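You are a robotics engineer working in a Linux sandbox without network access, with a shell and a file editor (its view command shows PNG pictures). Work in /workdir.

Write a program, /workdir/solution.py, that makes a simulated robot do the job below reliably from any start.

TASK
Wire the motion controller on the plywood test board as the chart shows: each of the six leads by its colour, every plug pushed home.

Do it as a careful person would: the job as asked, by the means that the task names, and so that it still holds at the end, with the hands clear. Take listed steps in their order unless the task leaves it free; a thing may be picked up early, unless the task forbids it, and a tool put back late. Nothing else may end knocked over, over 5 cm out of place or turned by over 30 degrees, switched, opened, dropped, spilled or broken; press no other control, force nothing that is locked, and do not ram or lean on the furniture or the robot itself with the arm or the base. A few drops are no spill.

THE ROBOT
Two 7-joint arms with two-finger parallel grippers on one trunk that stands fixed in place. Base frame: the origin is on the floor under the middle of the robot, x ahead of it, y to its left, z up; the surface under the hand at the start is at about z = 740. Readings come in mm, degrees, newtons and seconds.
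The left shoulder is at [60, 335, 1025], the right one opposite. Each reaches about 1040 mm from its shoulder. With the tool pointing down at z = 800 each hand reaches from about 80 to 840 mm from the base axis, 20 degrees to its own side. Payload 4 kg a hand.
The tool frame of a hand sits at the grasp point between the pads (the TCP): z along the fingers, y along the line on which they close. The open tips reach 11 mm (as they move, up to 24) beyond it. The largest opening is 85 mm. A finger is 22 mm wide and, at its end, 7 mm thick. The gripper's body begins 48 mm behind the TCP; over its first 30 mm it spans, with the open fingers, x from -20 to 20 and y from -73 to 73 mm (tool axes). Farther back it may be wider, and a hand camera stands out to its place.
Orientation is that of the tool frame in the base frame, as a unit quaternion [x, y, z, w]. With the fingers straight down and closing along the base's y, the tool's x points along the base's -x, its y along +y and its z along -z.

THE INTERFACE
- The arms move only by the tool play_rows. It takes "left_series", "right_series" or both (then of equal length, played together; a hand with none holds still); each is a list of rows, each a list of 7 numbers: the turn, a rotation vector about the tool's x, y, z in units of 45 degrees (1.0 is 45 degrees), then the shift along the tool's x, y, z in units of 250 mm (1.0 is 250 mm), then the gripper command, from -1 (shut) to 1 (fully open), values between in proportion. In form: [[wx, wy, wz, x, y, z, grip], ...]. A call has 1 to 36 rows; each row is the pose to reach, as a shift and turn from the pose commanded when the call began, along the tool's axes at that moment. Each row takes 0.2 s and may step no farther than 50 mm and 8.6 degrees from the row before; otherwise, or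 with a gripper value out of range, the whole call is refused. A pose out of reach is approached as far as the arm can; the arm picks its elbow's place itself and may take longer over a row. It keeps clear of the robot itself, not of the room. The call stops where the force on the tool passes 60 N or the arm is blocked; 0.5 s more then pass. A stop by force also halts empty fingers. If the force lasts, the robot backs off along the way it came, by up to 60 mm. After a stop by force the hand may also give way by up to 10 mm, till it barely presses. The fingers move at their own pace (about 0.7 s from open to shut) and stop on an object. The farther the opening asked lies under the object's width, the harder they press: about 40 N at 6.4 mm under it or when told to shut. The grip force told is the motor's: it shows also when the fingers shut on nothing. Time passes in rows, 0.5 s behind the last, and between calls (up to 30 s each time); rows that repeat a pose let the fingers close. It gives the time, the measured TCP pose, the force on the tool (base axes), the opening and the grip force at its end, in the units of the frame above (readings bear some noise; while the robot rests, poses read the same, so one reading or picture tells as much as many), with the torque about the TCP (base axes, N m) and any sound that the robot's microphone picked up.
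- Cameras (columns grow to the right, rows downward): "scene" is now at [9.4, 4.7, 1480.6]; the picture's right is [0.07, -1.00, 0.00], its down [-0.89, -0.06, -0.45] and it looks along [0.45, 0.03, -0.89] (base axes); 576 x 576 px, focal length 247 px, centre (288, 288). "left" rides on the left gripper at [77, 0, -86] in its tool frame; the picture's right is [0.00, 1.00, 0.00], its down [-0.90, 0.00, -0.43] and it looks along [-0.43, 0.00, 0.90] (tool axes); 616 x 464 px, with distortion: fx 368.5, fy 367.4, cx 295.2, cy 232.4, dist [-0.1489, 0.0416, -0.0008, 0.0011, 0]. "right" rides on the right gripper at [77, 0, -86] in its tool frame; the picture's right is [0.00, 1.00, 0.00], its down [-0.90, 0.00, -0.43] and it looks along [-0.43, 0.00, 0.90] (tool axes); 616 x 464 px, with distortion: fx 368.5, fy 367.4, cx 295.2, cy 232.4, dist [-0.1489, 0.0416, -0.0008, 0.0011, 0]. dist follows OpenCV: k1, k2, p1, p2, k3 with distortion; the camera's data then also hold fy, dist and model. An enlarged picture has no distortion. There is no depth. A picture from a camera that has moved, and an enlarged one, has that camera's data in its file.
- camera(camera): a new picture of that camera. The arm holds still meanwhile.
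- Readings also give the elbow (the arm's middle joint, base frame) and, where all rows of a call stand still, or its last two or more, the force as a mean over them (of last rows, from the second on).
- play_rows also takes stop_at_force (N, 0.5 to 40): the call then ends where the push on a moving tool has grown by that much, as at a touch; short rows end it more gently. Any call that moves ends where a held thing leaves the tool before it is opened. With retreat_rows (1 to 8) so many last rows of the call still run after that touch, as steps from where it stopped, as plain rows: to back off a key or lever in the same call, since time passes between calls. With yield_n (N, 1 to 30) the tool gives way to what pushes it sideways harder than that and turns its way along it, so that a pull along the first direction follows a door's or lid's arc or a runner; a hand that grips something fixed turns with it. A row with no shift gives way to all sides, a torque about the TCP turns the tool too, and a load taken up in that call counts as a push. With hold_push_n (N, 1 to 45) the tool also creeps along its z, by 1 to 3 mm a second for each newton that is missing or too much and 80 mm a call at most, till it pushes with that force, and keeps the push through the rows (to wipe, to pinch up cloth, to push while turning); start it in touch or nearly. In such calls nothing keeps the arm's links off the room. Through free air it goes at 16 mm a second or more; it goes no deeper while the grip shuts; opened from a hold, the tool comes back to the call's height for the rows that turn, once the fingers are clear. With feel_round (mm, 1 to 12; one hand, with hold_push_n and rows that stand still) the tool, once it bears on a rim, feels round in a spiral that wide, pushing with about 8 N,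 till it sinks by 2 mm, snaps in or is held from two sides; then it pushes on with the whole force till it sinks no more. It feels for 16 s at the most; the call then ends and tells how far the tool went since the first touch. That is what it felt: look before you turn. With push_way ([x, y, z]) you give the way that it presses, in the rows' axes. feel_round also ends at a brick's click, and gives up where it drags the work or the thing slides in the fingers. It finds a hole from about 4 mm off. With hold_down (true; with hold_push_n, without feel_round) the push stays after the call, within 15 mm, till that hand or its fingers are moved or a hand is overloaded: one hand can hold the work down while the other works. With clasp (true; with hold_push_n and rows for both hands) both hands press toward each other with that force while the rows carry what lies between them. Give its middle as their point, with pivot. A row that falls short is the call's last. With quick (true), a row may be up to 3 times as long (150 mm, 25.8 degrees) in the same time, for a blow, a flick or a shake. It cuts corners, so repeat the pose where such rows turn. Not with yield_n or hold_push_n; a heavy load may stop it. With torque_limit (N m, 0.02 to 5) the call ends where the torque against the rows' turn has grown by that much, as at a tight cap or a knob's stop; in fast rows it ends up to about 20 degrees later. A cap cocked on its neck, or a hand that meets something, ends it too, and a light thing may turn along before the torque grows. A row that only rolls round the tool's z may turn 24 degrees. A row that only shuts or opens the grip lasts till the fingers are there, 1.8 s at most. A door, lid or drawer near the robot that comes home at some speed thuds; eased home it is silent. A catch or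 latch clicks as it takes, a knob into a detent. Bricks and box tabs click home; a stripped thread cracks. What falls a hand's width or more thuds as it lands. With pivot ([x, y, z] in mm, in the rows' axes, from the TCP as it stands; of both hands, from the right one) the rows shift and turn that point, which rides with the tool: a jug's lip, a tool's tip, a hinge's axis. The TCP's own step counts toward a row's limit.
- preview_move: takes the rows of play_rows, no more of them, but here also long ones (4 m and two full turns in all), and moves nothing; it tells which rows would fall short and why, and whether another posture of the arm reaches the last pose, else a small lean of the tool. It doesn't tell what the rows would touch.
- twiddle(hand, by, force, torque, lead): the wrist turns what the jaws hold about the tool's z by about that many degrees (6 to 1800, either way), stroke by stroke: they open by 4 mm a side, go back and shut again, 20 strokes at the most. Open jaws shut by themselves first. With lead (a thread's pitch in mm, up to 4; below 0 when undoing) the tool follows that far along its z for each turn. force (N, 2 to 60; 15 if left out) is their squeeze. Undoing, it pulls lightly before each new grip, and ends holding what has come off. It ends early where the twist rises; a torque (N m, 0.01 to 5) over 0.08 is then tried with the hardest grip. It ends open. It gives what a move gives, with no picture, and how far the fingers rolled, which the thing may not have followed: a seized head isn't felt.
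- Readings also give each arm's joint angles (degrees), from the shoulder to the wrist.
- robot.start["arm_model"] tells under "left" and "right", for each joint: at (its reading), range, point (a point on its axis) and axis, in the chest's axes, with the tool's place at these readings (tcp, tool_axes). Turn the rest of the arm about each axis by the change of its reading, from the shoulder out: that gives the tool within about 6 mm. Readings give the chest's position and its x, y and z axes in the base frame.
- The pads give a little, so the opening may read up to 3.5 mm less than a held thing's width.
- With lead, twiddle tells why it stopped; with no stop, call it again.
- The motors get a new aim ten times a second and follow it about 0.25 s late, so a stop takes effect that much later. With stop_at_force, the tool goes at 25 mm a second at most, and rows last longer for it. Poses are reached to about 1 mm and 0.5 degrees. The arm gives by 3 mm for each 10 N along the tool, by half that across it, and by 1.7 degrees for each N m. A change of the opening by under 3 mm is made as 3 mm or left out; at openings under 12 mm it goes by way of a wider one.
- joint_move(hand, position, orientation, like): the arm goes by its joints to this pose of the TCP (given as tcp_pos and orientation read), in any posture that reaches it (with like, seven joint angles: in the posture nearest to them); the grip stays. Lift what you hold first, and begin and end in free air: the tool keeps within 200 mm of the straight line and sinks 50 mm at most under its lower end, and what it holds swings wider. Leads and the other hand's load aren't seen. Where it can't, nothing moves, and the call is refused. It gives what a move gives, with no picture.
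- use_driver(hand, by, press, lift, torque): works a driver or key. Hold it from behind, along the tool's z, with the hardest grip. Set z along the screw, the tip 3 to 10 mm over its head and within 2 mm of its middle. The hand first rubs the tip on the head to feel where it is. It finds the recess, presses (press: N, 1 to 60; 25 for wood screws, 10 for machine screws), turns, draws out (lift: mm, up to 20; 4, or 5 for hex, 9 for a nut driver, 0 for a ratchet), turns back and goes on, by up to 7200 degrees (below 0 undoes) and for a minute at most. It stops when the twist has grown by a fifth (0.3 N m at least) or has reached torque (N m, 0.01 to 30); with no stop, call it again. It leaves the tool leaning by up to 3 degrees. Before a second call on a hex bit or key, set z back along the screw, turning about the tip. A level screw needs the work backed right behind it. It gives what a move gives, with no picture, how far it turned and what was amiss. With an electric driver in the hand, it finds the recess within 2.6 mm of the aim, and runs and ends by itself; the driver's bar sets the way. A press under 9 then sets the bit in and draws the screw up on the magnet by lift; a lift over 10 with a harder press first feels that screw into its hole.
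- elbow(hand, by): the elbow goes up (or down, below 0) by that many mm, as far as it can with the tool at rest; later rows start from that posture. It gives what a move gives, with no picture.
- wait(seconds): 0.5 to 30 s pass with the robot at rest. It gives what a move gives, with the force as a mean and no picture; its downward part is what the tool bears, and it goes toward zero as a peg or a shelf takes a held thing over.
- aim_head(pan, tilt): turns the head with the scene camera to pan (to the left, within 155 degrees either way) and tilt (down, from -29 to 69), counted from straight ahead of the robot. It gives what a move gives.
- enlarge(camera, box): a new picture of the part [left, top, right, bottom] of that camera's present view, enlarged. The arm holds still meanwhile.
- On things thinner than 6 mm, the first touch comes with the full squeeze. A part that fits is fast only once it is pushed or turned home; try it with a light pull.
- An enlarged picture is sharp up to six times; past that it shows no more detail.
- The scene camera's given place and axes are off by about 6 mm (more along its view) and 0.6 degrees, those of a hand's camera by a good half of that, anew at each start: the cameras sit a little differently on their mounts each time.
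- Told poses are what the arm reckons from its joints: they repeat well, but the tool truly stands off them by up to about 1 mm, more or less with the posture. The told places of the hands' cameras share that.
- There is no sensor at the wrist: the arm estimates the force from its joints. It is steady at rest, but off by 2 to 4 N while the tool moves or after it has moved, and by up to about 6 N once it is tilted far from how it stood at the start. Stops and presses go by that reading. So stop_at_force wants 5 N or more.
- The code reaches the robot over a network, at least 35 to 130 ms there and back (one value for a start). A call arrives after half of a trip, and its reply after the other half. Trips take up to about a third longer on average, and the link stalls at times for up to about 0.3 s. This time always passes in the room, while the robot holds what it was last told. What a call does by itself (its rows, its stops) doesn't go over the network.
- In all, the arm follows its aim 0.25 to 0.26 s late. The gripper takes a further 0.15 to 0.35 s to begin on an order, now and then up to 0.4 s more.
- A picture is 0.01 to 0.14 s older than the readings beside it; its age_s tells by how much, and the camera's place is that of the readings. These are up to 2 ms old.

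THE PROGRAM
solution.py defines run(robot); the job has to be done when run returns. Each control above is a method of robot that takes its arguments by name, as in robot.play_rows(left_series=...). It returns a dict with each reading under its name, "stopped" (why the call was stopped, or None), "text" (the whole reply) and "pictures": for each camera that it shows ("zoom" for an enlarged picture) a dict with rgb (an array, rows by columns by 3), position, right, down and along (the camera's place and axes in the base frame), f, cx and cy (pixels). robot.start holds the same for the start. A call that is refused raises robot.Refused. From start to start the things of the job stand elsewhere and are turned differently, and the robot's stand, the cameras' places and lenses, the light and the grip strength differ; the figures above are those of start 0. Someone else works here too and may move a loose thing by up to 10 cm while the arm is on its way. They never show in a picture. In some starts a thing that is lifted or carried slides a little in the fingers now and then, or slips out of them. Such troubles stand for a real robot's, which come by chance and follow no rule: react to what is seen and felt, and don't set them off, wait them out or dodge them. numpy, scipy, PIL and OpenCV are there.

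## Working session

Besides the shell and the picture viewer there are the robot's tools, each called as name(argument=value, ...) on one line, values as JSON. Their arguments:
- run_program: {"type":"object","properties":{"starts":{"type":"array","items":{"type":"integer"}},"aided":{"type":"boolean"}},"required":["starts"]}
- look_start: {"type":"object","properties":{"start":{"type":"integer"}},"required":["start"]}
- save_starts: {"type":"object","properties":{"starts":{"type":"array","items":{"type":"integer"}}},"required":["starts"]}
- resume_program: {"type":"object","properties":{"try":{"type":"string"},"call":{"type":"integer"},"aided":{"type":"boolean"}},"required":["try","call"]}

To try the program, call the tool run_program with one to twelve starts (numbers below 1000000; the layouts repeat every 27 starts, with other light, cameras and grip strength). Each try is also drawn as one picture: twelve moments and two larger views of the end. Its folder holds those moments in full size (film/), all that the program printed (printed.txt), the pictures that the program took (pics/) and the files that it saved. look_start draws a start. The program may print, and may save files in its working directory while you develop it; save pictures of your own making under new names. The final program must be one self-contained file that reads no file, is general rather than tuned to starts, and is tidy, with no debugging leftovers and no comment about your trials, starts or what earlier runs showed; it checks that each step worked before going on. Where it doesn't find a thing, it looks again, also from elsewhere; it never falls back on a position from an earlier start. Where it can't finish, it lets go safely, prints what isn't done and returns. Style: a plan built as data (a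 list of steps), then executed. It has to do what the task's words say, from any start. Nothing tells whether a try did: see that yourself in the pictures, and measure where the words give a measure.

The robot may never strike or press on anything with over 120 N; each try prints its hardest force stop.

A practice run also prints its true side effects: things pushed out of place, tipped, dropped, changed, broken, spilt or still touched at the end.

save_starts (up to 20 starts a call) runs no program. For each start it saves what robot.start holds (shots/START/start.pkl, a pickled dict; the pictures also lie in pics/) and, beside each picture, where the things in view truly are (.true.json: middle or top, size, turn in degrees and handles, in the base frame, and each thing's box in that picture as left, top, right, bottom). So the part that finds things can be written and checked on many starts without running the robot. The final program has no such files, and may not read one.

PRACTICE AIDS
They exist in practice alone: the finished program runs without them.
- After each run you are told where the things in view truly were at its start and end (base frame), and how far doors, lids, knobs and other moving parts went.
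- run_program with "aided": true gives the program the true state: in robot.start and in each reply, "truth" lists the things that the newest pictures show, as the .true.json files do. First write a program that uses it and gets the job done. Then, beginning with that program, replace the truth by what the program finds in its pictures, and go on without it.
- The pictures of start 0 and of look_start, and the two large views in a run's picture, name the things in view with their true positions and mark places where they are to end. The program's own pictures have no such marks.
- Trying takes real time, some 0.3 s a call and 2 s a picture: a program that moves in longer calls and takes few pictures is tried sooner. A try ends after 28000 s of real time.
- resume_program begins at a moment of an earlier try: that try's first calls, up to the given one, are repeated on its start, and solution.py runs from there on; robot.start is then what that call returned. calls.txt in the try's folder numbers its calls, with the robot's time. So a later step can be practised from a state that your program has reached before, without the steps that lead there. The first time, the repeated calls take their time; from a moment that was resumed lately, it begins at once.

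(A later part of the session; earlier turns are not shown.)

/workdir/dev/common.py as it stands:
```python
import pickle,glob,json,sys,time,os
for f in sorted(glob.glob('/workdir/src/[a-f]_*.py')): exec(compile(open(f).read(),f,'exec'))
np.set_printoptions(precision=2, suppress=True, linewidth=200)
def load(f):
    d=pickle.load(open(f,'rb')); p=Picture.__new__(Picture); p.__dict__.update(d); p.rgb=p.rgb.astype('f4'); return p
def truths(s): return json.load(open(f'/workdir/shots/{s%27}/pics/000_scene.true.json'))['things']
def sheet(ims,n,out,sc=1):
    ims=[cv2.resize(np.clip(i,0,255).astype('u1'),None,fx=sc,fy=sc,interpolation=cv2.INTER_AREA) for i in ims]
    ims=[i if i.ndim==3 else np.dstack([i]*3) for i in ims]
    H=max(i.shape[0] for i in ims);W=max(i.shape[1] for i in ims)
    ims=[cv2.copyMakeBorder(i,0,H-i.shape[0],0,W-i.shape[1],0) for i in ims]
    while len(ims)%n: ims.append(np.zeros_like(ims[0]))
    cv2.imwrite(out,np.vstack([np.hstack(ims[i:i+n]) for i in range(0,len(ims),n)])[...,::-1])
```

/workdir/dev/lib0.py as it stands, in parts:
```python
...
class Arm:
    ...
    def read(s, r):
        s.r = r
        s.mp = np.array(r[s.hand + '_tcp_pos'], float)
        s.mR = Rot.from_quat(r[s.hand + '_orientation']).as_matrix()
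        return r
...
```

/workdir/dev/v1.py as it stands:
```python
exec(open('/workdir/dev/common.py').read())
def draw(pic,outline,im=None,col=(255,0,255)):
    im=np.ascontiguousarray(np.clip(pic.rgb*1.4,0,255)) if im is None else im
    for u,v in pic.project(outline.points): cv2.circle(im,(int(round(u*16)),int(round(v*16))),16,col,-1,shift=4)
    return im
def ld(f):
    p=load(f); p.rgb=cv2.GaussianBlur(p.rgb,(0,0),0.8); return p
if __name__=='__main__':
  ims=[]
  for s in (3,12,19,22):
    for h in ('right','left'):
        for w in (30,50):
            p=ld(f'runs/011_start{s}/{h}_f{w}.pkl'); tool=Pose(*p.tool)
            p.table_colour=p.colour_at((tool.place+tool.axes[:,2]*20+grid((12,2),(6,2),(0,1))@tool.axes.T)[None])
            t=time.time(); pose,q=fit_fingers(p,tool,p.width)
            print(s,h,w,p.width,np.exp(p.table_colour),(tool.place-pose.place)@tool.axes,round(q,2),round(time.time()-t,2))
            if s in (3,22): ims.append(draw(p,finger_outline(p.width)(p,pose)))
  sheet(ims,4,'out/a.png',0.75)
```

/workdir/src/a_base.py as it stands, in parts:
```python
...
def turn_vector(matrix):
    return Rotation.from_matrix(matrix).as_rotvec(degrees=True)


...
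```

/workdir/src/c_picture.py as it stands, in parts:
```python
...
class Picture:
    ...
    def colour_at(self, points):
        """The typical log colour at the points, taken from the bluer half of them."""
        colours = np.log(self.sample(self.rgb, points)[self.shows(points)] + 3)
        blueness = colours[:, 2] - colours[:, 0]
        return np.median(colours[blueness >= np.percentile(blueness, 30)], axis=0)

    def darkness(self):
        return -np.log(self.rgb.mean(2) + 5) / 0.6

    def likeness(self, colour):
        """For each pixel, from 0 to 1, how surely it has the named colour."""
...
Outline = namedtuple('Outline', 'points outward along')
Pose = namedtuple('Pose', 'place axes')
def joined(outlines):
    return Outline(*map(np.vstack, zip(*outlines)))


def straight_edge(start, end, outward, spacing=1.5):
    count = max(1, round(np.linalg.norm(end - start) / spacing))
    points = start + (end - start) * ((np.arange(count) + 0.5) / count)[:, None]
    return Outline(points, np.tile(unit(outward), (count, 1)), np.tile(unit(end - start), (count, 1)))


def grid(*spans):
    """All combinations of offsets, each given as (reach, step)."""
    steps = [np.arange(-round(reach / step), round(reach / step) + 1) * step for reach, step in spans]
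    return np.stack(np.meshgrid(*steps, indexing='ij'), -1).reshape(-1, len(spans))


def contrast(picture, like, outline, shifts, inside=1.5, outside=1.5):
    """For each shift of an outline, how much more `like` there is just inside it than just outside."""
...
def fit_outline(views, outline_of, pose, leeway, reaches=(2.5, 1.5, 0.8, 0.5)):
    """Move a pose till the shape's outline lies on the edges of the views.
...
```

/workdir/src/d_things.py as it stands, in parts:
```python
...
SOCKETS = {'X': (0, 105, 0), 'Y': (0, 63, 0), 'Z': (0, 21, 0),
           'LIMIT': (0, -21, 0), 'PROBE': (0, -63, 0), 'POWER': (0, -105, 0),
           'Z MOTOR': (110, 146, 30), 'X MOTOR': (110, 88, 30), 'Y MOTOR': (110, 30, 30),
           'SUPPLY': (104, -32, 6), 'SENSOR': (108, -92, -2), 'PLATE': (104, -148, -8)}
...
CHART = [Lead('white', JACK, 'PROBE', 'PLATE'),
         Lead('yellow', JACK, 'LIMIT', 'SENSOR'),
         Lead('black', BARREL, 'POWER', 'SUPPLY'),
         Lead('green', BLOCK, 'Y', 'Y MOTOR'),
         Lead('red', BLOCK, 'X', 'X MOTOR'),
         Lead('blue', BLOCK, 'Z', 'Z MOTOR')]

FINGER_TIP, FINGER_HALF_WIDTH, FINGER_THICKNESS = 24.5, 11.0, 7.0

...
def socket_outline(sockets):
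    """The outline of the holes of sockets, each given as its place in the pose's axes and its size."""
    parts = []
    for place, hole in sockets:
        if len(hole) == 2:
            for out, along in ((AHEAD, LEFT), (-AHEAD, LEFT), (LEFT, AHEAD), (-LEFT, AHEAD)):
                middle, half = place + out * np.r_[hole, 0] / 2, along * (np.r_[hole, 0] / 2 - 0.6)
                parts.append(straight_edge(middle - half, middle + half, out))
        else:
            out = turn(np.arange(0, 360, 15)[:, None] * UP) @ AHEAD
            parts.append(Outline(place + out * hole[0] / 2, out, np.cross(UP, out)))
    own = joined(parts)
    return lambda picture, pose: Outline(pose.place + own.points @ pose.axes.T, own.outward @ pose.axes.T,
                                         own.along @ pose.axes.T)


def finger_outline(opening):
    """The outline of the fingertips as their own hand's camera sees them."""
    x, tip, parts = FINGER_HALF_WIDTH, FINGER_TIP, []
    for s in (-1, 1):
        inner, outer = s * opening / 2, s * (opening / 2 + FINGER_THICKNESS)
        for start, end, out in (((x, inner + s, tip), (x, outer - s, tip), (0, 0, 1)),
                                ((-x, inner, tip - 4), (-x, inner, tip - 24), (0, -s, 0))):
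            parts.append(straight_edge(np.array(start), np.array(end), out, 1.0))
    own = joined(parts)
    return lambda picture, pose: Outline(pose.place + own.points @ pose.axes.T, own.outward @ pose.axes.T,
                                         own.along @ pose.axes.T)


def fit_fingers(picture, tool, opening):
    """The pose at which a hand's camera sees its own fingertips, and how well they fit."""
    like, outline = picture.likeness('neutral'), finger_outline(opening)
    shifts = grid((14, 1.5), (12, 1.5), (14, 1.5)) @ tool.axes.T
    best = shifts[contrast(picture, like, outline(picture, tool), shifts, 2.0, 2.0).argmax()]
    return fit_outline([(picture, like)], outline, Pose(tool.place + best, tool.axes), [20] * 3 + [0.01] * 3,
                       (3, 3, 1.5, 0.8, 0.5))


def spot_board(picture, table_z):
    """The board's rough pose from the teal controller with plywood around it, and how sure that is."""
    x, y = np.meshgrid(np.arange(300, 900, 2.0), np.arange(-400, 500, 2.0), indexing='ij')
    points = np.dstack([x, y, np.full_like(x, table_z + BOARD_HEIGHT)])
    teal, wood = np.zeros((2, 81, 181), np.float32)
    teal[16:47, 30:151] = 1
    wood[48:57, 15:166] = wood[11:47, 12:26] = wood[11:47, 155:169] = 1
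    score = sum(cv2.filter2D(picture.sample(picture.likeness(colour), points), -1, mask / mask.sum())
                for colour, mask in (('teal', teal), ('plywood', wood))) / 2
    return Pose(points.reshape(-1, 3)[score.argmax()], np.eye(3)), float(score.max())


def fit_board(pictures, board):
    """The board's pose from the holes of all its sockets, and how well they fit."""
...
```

View /workdir/out/a.png

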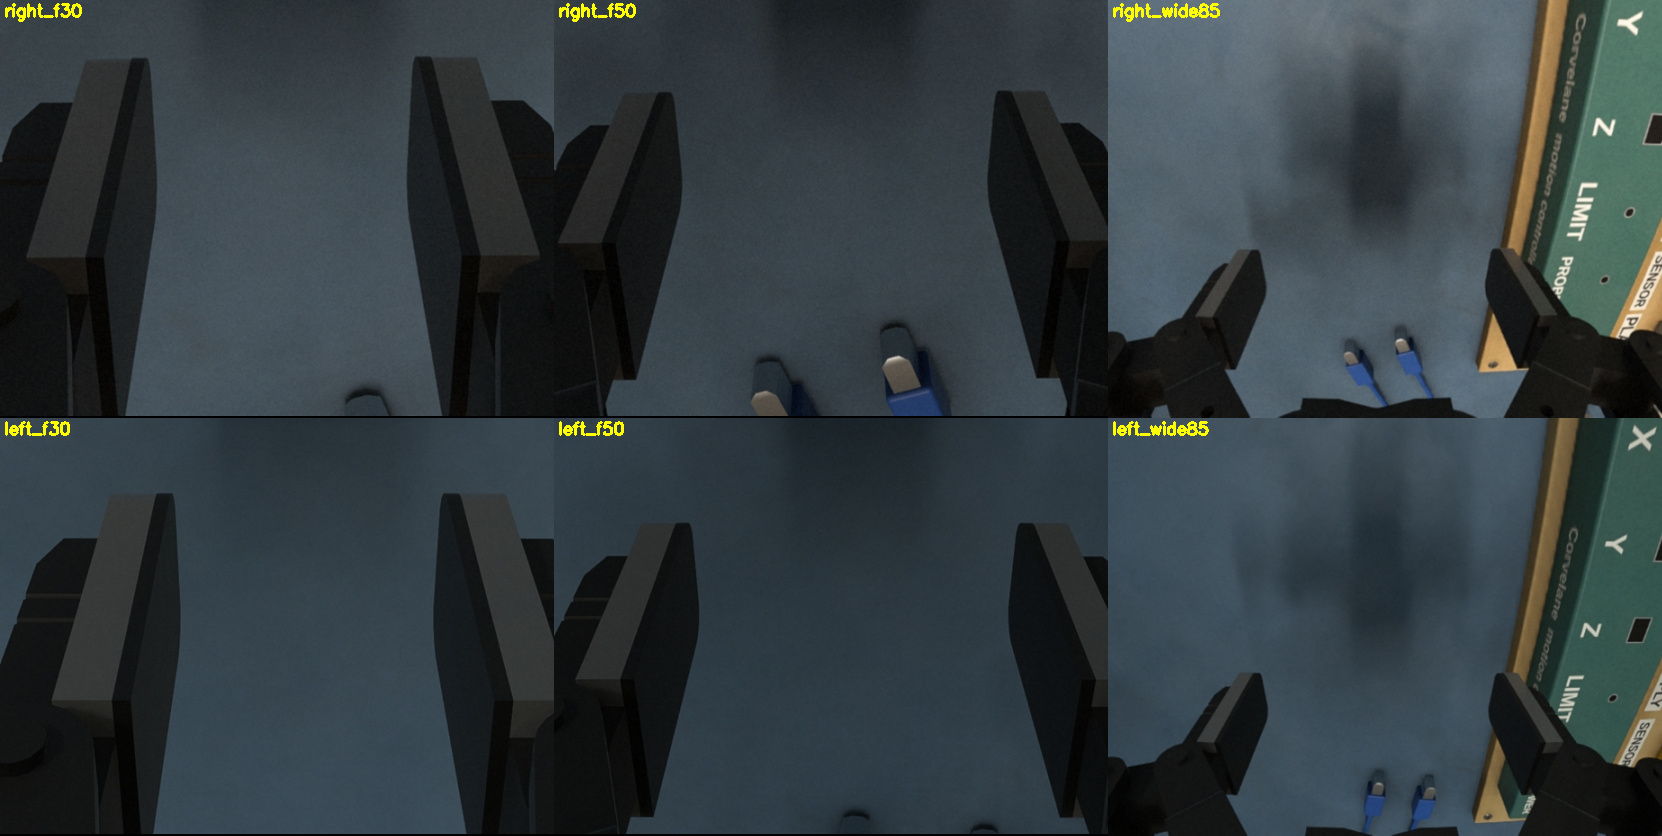

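```bash
cd /workdir; cat > dev/v2.py <<'E'
exec(open('/workdir/dev/v1.py').read().split("if __name__")[0])
def ray(p,uv):
    f=(np.array(uv,float)-p.centre)/p.focal
    return p.axes@np.r_[f,1]
def ontool(p,uv,axis,val):
    t=Pose(*p.tool); o=(p.place-t.place)@t.axes; d=ray(p,uv)@t.axes
    return o+d*(val-o[axis])/d[axis]
p=ld('runs/011_start3/right_f30.pkl'); print(p.width,(p.place-p.tool[0])@p.tool[1])
for n,uv in dict(tl=(86,59),tl2=(148,59),bl=(28,258),bl2=(103,258),tr=(414,57),tr2=(477,57),br=(463,256),br2=(539,256)).items(): print(n,ontool(p,np.array(uv)/.9,0,11))
for n,uv in dict(kl=(157,190),kr=(407,188),fl=(125,415),fr=(442,415)).items(): print(n,ontool(p,np.array(uv)/.9,0,-11))
p=ld('runs/011_start22/left_f30.pkl'); print(p.width)
for n,uv in dict(tl=(110,493),tl2=(173,493),bl=(52,701),bl2=(130,701),tr=(442,493),tr2=(506,493),br=(494,701)).items(): print(n,ontool(p,(np.array(uv)-[0,418])/.9,0,11))
for n,uv in dict(kl=(181,625),kr=(433,625),fl=(153,833),fr=(467,833)).items(): print(n,ontool(p,(np.array(uv)-[0,418])/.9,0,-11))
p=ld('runs/011_start3/right_f30.pkl')
im=np.clip(p.rgb*2.2,0,255); cv2.imwrite('out/a.png',cv2.resize(im[...,::-1],None,fx=2,fy=2))
E
python3 dev/v2.py
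```

```text
30.4 [ 76.6   -0.61 -86.2 ]
tl [ 11.   -22.79  29.9 ]
tl2 [ 11.   -15.53  29.9 ]
bl [ 11.   -22.55  -5.85]
bl2 [ 11.   -15.9   -5.86]
tr [11.   15.65 30.35]
tr2 [11.   23.05 30.35]
br [11.   16.04 -5.6 ]
br2 [11.   22.79 -5.61]
kl [-11.   -15.91  34.55]
kr [-11.    16.4   34.97]
fl [-11.   -15.57  -2.85]
fr [-11.    15.91  -2.87]
30.4
tl [ 11.   -22.17  28.65]
tl2 [ 11.   -14.84  28.67]
bl [ 11.   -22.05  -7.42]
bl2 [ 11.  -15.2  -7.4]
tr [11.   16.52 28.79]
tr2 [11.   23.99 28.81]
br [11.   16.8  -7.32]
kl [-11.   -15.15  32.9 ]
kr [-11.    17.16  32.99]
fl [-11.   -14.95  -1.43]
fr [-11.    16.75  -1.37][ WARN:0@0.233] global loadsave.cpp:1063 imwrite_ Unsupported depth image for selected encoder is fallbacked to CV_8U.
```

View /workdir/out/a.png

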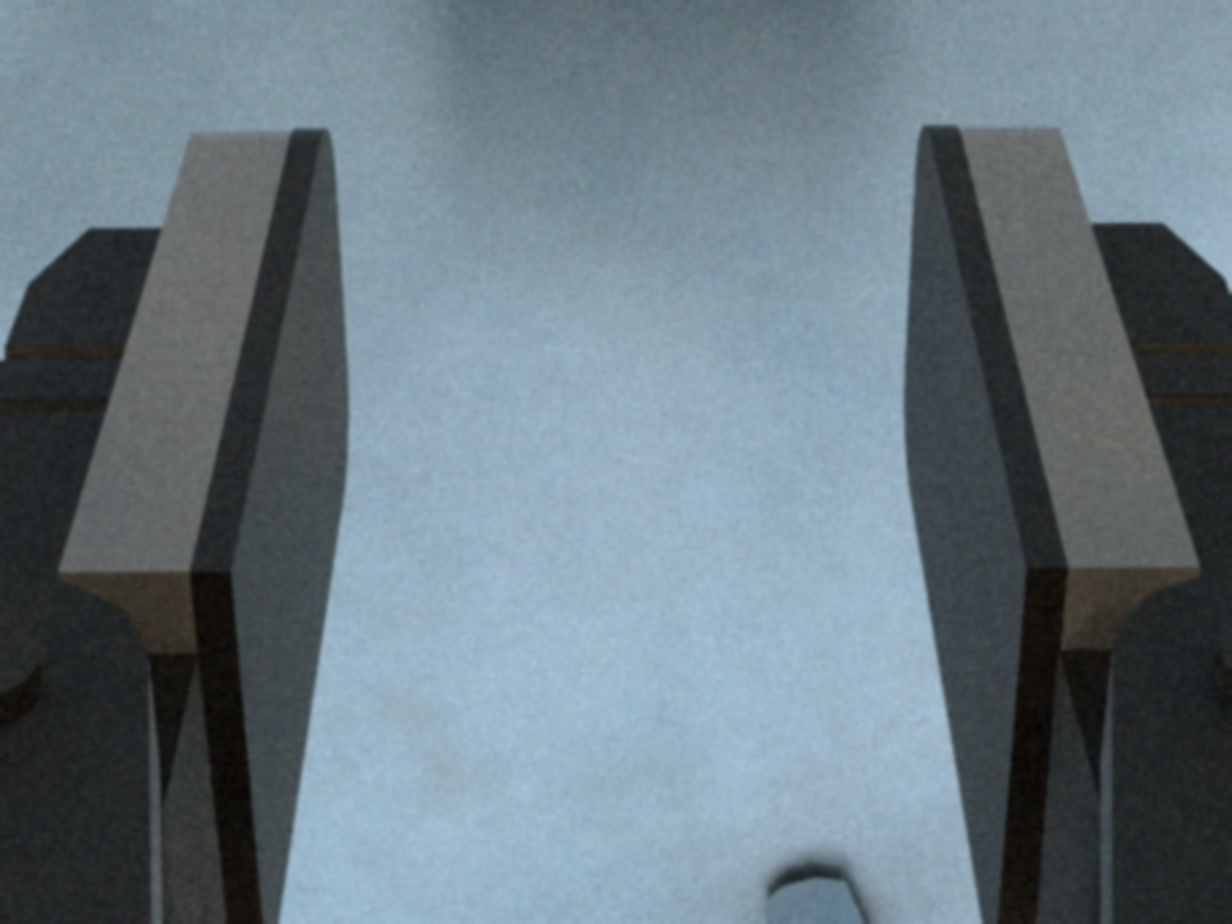

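```bash
cd /workdir; cat > dev/v2.py <<'E'
exec(open('/workdir/dev/v1.py').read().split("if __name__")[0])
def ray(p,uv):
    f=(np.array(uv,float)-p.centre)/p.focal
    return p.axes@np.r_[f,1]
def ontool(p,uv,axis,val):
    t=Pose(*p.tool); o=(p.place-t.place)@t.axes; d=ray(p,uv)@t.axes
    return o+d*(val-o[axis])/d[axis]
ims=[]
for s in (3,12,19,22):
  for h in ('right','left'):
    p=ld(f'runs/011_start{s}/{h}_f30.pkl'); g=np.log(p.rgb.mean(2)+5)
    gx=cv2.Sobel(g,-1,1,0); 
    rows=[]
    for v in range(90,455,20):
        l=100+np.argmax(gx[v,100:300]*(np.arange(100,300)>120)); r=310+np.argmin(gx[v,310:520])
        a=ontool(p,(l,v),0,0); b=ontool(p,(r,v),0,0); o=(p.place-p.tool[0])@p.tool[1]
        k=31.0/(b[1]-a[1]); m=o+((a+b)/2-o)*k
        rows.append(m)
    rows=np.array(rows); print(s,h,p.width); print(np.round(rows[:,0],1)); print(np.round(rows[:,2],1))
    ims.append(p.rgb*2)
sheet(ims,4,'out/a.png',0.7)
E
python3 dev/v2.py
```

```text
3 right 30.4
[ 7.7  5.2  2.5  0.  -2.5 -5.1 -7.4 -8.8 -9.6 -9.4  3.1  1.7  0.3  6.1  4.1  1.9 -0.2 -2.5 -7.2]
[30.5 30.4 30.7 30.6 30.4 30.3 29.8 28.  25.5 21.9  3.4  2.4  1.4 -7.7 -7.8 -7.6 -7.7 -7.6 -5.3]
3 left 30.4
[-95.6 -37.5  11.    8.7   6.5   4.    1.6  -0.7  -3.3  -5.1  -6.7  -7.5  -7.6  -8.1 -62.7   0.6 -12.2 -30.5 -33.4]
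[208.9 101.8  17.4  17.5  17.3  17.5  17.6  17.4  17.6  16.7  15.5  13.3  10.6   8.3  65.5  -6.3   4.7  20.6  20.4]
12 right 30.0
[ -35.7 -205.   -16.   -35.1  -46.9  -16.     1.1   -1.    -3.6   -6.    -7.8   -9.4  -10.1  -19.4  -42.8  -19.9  -52.6  -60.7  -59.5]
[103.4 373.1  59.4  83.6  95.4  45.5  17.7  17.1  17.3  17.1  16.2  15.   12.8  20.3  42.5  14.8  45.4  49.7  44.7]
12 left 30.4
[  6.9   4.    1.8  -0.7  -3.2  -6.1  -8.4 -10.4 -11.2 -11.6 -11.4   9.2  -2.2   5.3   3.3   1.2  -1.1  -3.2  -8.8]
[29.9 30.6 30.1 29.9 29.8 30.1 29.6 28.6 26.  23.1 19.6 -7.7  3.  -7.8 -7.9 -8.  -7.9 -8.  -4.8]
19 right 30.0
[-176.2  -16.6   10.     7.3    5.1    2.6   -0.    -2.6   -5.    -7.2   -8.5   -9.5   -9.6   -9.8   -9.6   -9.7   -9.9   -9.7   -9.8]
[341.2  66.   18.9  19.4  19.2  19.4  19.5  19.7  19.5  19.   17.4  15.5  12.6   9.9   7.    4.5   2.   -0.6  -2.8]
19 left 30.4
[-46.7   8.    5.5   3.1   0.8  -1.7  -4.4  -6.9  -8.8 -10.2 -10.9 -11.1 -10.9  -0.6  -1.8  -2.9  -4.   -4.9  -6. ]
[123.3  25.1  25.4  25.2  25.1  24.9  25.2  25.   24.1  22.4  20.   17.   13.8  -0.8  -2.   -3.2  -4.4  -5.8  -6.9]
22 right 30.0
[-145.   -25.4    6.4    4.     1.2   -1.3   -3.8   -6.4   -9.   -11.   -11.7  -12.1  -12.2  -12.3  -12.    -2.    -3.4   -4.5   -5.6]
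[299.   85.   27.5  27.4  27.7  27.6  27.4  27.3  27.2  26.2  23.7  20.8  17.7  14.7  11.5  -2.   -3.   -4.3  -5.5]
22 left 30.4
[10.7  7.9  5.5  2.8  0.3 -2.2 -5.1 -7.1 -8.5 -8.9 -9.  -8.9  1.5  0.6 -0.8 -1.7 -3.  -4.1 -5.2]
[27.9 28.5 28.4 28.6 28.5 28.4 28.7 27.7 26.  23.1 20.  16.6  1.7  0.2 -0.8 -2.3 -3.2 -4.5 -5.6]
```

View /workdir/out/a.png

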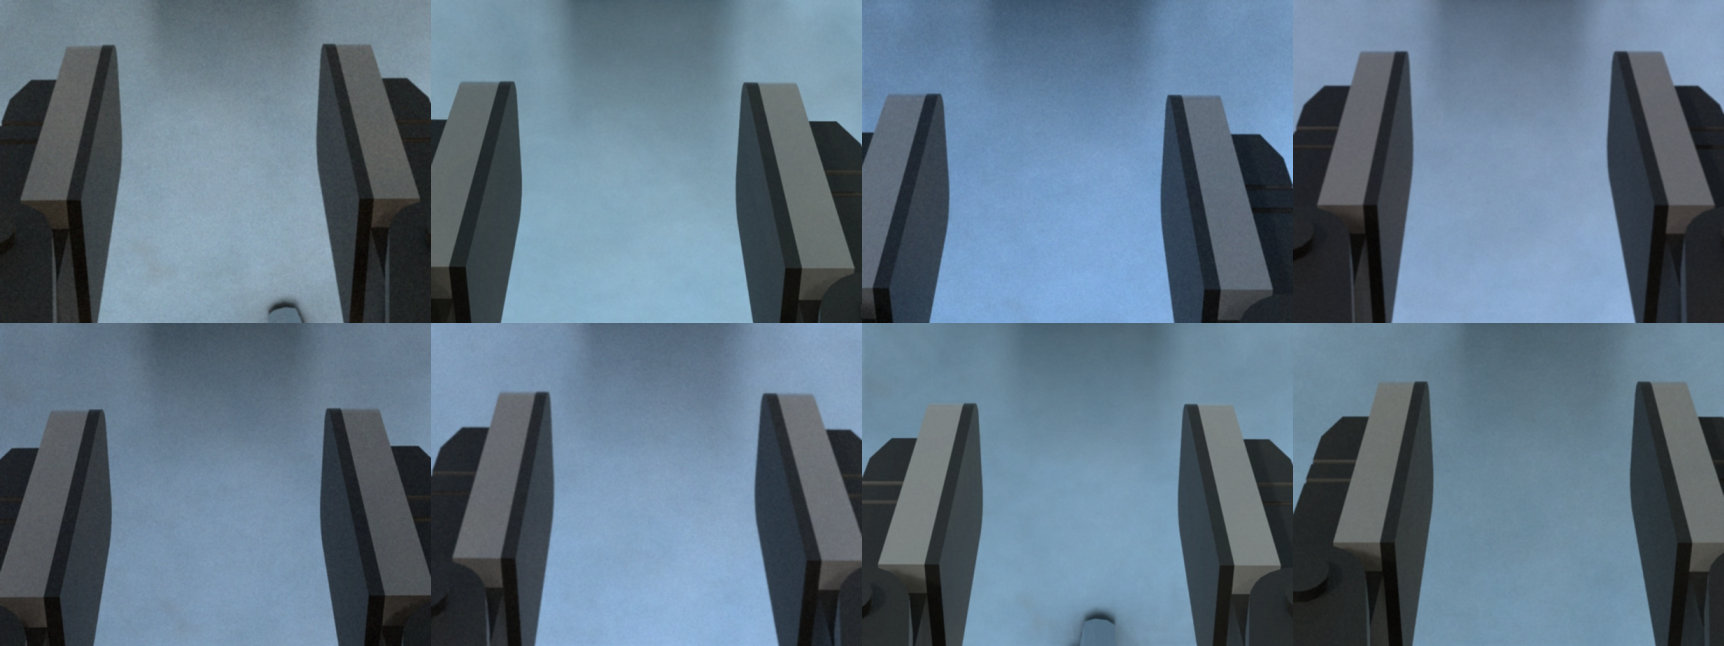

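```bash
cd /workdir; python3 - <<'E'
s=open('src/d_things.py').read()
a=s.index('def finger_outline'); b=s.index('def spot_board')
s=s[:a]+'''def finger_outline(opening):
    """The outline of the fingertips as their own hand's camera sees them."""
    x, tip, parts = FINGER_HALF_WIDTH, FINGER_TIP, []
    for s in (-1, 1):
        inner = s * (opening / 2 + 0.3)
        for start, end, out in (((x - 0.6, inner + s, tip - 2.2), (x - 0.6, inner + 7 * s, tip - 2.2), (0.87, 0, 0.5)),
                                ((x - 5, inner, tip), (5 - x, inner, tip), (0, -s, 0)),
                                ((-x, inner, tip - 5), (-x, inner, tip - 25), (0, -s, 0))):
            parts.append(straight_edge(np.array(start), np.array(end), out, 0.5 if out[0] else 1.0))
    return rigid(joined(parts))


def fit_fingers(picture, tool, opening):
    """The pose at which a hand's camera sees its own fingertips, and how well they fit."""
    like, outline = picture.darkness() + 0.8 * picture.likeness('neutral'), finger_outline(opening)
    shifts = grid((10, 1), (9, 0.75), (16, 1.5)) @ tool.axes.T
    best = shifts[contrast(picture, like, outline(picture, tool), shifts, 0.8, 0.8).argmax()]
    return fit_outline([(picture, like)], outline, Pose(tool.place + best, tool.axes), [20] * 3 + [0.01] * 3,
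                       (1.2, 1.0, 0.8, 0.5))


'''+s[b:]
s=s.replace('''    own = joined(parts)
    return lambda picture, pose: Outline(pose.place + own.points @ pose.axes.T, own.outward @ pose.axes.T,
                                         own.along @ pose.axes.T)
''','''    return rigid(joined(parts))
''')
s=s.replace("FINGER_TIP, FINGER_HALF_WIDTH, FINGER_THICKNESS = 24.5, 11.0, 7.0","FINGER_TIP, FINGER_HALF_WIDTH = 24.5, 11.0")
open('src/d_things.py','w').write(s)
s=open('src/c_picture.py').read()
s=s.replace('''def straight_edge(''','''def rigid(own):
    """The outline, for any view and pose, of a shape whose edges are fixed in it."""
    return lambda picture, pose: Outline(pose.place + own.points @ pose.axes.T, own.outward @ pose.axes.T,
                                         own.along @ pose.axes.T)


def straight_edge(''')
open('src/c_picture.py','w').write(s)
E
python3 dev/v1.py
```

```text
3 right 30 30.4 [71.95 83.91 91.76] [-1.44 -0.13 -6.48] 1.0 0.19
3 right 50 50.4 [58.58 68.54 75.38] [-2.18 -0.12 -2.65] 0.94 0.16
3 left 30 30.4 [67.45 83.74 92.63] [-3.23  1.43  6.84] 0.95 0.17
3 left 50 50.4 [71.12 87.99 97.25] [-3.79  1.37 10.22] 0.98 0.16
12 right 30 30.0 [59.61 78.02 98.3 ] [-1.96  3.84  8.45] 0.88 0.16
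12 right 50 50.2 [ 62.14  81.09 103.3 ] [-2.05  3.89 11.04] 0.89 0.16
12 left 30 30.4 [66.17 78.61 93.09] [ 0.54 -1.77 -6.03] 1.0 0.16
12 left 50 50.5 [69.86 82.89 97.81] [-0.05 -1.72 -2.44] 1.0 0.17
19 right 30 30.0 [61.15 74.26 85.95] [-2.21  0.47  6.37] 0.91 0.16
19 right 50 50.0 [60.29 72.8  85.  ] [-2.48  0.36  9.09] 0.86 0.17
19 left 30 30.4 [67.63 82.33 97.2 ] [ 0.08 -2.24 -1.08] 0.99 0.17
19 left 50 50.4 [62.83 77.   91.04] [-0.81 -2.17  2.85] 0.93 0.18
22 right 30 30.0 [63.86 81.05 93.76] [ 0.07 -0.17 -1.56] 1.0 0.18
22 right 50 50.2 [63.38 80.3  93.16] [-0.13 -0.27  1.26] 0.99 0.16
22 left 30 30.4 [56.67 71.17 80.22] [-1.86 -0.82 -4.19] 0.99 0.17
22 left 50 50.5 [46.48 58.99 66.81] [-2.38 -0.81 -0.64] 0.99 0.16
```

View /workdir/out/a.png

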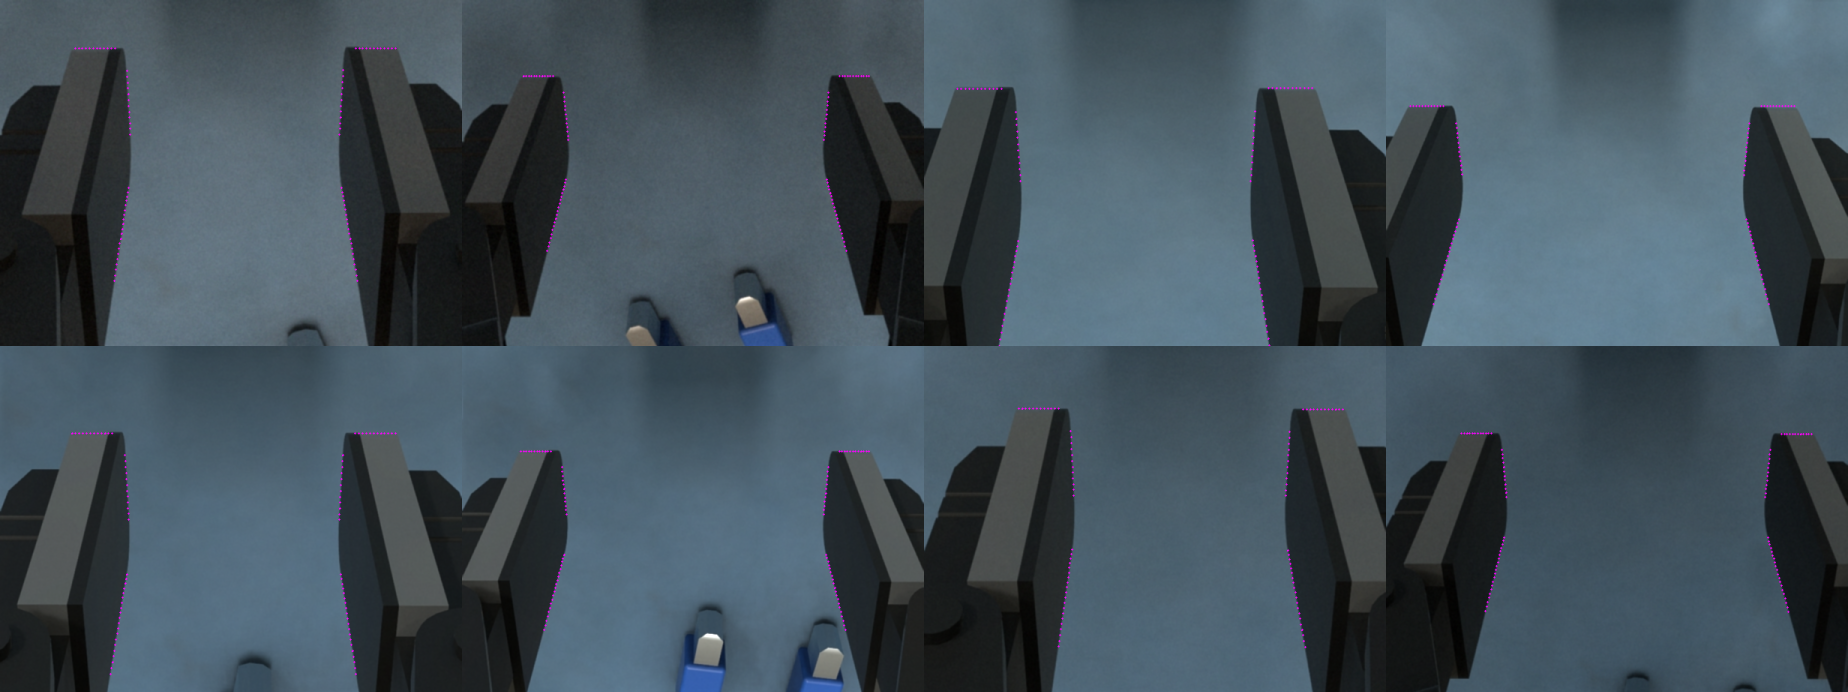

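```bash
cd /workdir; sed -i 's/^FINGER_TIP, FINGER_HALF_WIDTH = 24.5, 11.0/FINGER_TIP, FINGER_HALF_WIDTH = 23.6, 11.0/' src/d_things.py; python3 -c "
import json
for t in json.load(open('shots/3/pics/000_scene.true.json'))['things']: print({k:v for k,v in t.items() if k not in ('box',)})
" | cut -c1-330
cat > dev/v3.py <<'E'
exec(open('/workdir/dev/v1.py').read().split("if __name__")[0])
def calib(s,h):
    p=ld(f'runs/011_start{s}/{h}_f30.pkl'); tool=Pose(*p.tool)
    p.table_colour=p.colour_at((tool.place+tool.axes[:,2]*20+grid((12,2),(6,2),(0,1))@tool.axes.T)[None])
    pose,q=fit_fingers(p,tool,p.width)
    return (tool.place-pose.place)@tool.axes, p.table_colour
def ldc(s,name,h,cal):
    p=ld(f'runs/011_start{s}/{name}.pkl'); p.place=p.place+p.tool[1]@cal[h][0]; p.table_colour=cal[h][1]; return p
if __name__=='__main__':
  ims=[]
  for s in (3,12,19,22):
    cal={h:calib(s,h) for h in ('right','left')}
    sc=ld(f'runs/011_start{s}/scene.pkl')
    sc.table_colour=sc.colour_at((np.array([400,50,740.])+grid((60,4),(250,4),(0,1)))[None])
    t=time.time(); B,q=spot_board(sc,740); print(s,'spot',B.place,round(q,2),round(time.time()-t,2),np.exp(sc.table_colour))
    for name,h in (('right_s0','right'),('left_s0','left'),('left_s1','left')):
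        p=ldc(s,name,h,cal); t=time.time(); b,q=fit_board([p],B)
        print('  ',name,cal[h][0],b.place,turn_vector(b.axes),round(q,2),round(time.time()-t,2))
        outline = socket_outline([(np.array(SOCKETS[name], float), lead.kind.hole) for lead in CHART for name in (lead.controller, lead.device)])
        ims.append(draw(p,outline(p,b),np.ascontiguousarray(p.rgb)))
  sheet(ims,3,'out/a.png',1)
E
python3 dev/v3.py
```

```text
{'name': 'red lead', 'centre': [605.0, -400.0, 743.0], 'corners': [[629.0, -320.0, 747.0], [589.0, -318.0, 747.0], [586.0, -466.0, 742.0], [614.0, -471.0, 742.0]], 'top_z': 747.0}
{'name': 'red plug', 'centre': [590.0, -296.0, 747.0], 'size': [15.0, 14.0, 48.0], 'yaw': -89.0, 'tilt': 90, 'foot_top_z': [740.0, 755.0]}
{'name': 'red plug', 'centre': [630.0, -298.0, 747.0], 'size': [15.0, 14.0, 48.0], 'yaw': -82.0, 'tilt': 90, 'foot_top_z': [740.0, 755.0]}
{'name': 'green lead', 'centre': [732.0, 343.0, 743.0], 'corners': [[758.0, 404.0, 742.0], [730.0, 409.0, 742.0], [698.0, 267.0, 747.0], [738.0, 260.0, 747.0]], 'top_z': 747.0}
{'name': 'green plug', 'centre': [694.0, 245.0, 747.0], 'size': [15.0, 14.0, 48.0], 'yaw': -95.0, 'tilt': 90, 'foot_top_z': [740.0, 755.0]}
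{'name': 'green plug', 'centre': [734.0, 238.0, 747.0], 'size': [15.0, 14.0, 48.0], 'yaw': -92.0, 'tilt': 90, 'foot_top_z': [740.0, 755.0]}
{'name': 'blue lead', 'centre': [473.0, -288.0, 743.0], 'corners': [[511.0, -345.0, 742.0], [464.0, -204.0, 747.0], [427.0, -218.0, 747.0], [480.0, -356.0, 742.0]], 'top_z': 747.0}
{'name': 'blue plug', 'centre': [419.0, -197.0, 747.0], 'size': [15.0, 14.0, 48.0], 'yaw': -67.0, 'tilt': 90, 'foot_top_z': [740.0, 755.0]}
{'name': 'blue plug', 'centre': [457.0, -184.0, 747.0], 'size': [15.0, 14.0, 48.0], 'yaw': -60.0, 'tilt': 90, 'foot_top_z': [740.0, 755.0]}
{'name': 'yellow lead', 'centre': [521.0, 253.0, 743.0], 'corners': [[568.0, 309.0, 742.0], [541.0, 319.0, 742.0], [464.0, 193.0, 746.0], [499.0, 173.0, 746.0]], 'top_z': 746.0}
{'name': 'yellow plug', 'centre': [453.0, 173.0, 746.0], 'size': [13.0, 12.0, 49.0], 'yaw': -115.0, 'tilt': 90, 'foot_top_z': [740.0, 753.0]}
{'name': 'yellow plug', 'centre': [487.0, 153.0, 746.0], 'size': [13.0, 12.0, 49.0], 'yaw': -106.0, 'tilt': 90, 'foot_top_z': [740.0, 753.0]}
{'name': 'white lead', 'centre': [720.0, -396.0, 743.0], 'corners': [[750.0, -453.0, 742.0], [722.0, -313.0, 746.0], [683.0, -322.0, 746.0], [721.0, -463.0, 742.0]], 'top_z': 746.0}
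{'name': 'white plug', 'centre': [678.0, -300.0, 746.0], 'size': [13.0, 12.0, 49.0], 'yaw': -76.0, 'tilt': 90, 'foot_top_z': [740.0, 753.0]}
{'name': 'white plug', 'centre': [717.0, -291.0, 746.0], 'size': [13.0, 12.0, 49.0], 'yaw': -61.0, 'tilt': 90, 'foot_top_z': [740.0, 753.0]}
{'name': 'black lead', 'centre': [614.0, 297.0, 743.0], 'corners': [[634.0, 216.0, 746.0], [626.0, 369.0, 742.0], [597.0, 364.0, 742.0], [594.0, 216.0, 746.0]], 'top_z': 746.0}
3 spot [580. -30. 782.] 0.88 0.05 [ 96.88 112.89 124.19]
   right_s0 [-1.44 -0.13 -7.4 ] [555.02 -25.97 782.47] [-0.    0.    0.29] 1.0 0.1
   left_s0 [-3.22  1.43  5.93] [559.7  -22.52 782.54] [-0.   -0.   -0.56] 0.83 0.11
   left_s1 [-3.22  1.43  5.93] [558.   -23.71 782.25] [-0.   -0.   -0.61] 0.55 0.11
12 spot [624. 126. 782.] 0.79 0.04 [ 89.02 111.07 137.02]
   right_s0 [-1.95  3.84  7.58] [607.04 126.12 781.76] [ 0.    0.   -0.63] 0.99 0.1
   left_s0 [ 0.55 -1.77 -6.95] [609.9  127.13 782.86] [-0. -0.  0.] 0.72 0.1
   left_s1 [ 0.55 -1.77 -6.95] [606.93 125.9  782.94] [-0.  -0.   0.1] 0.55 0.1
19 spot [576. -28. 782.] 0.85 0.04 [102.16 121.86 140.93]
   right_s0 [-2.21  0.47  5.47] [557.42 -25.5  780.77] [-0.    0.    0.37] 1.0 0.1
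   left_s0 [ 0.08 -2.24 -1.97] [562.16 -22.19 781.67] [ 0.   -0.   -0.01] 0.77 0.1
   left_s1 [ 0.08 -2.24 -1.97] [558.55 -22.29 782.37] [ 0.   -0.   -0.27] 0.56 0.11
22 spot [624. 118. 782.] 0.86 0.05 [ 80.21  99.25 113.11]
   right_s0 [ 0.09 -0.17 -2.47] [609.85 124.58 783.9 ] [ 0.  -0.  -0.1] 1.0 0.1
   left_s0 [-1.86 -0.82 -5.08] [609.91 127.73 783.75] [0.   0.   0.06] 0.83 0.11
   left_s1 [-1.86 -0.82 -5.08] [608.22 128.68 784.26] [0.   0.   0.05] 0.59 0.11
```

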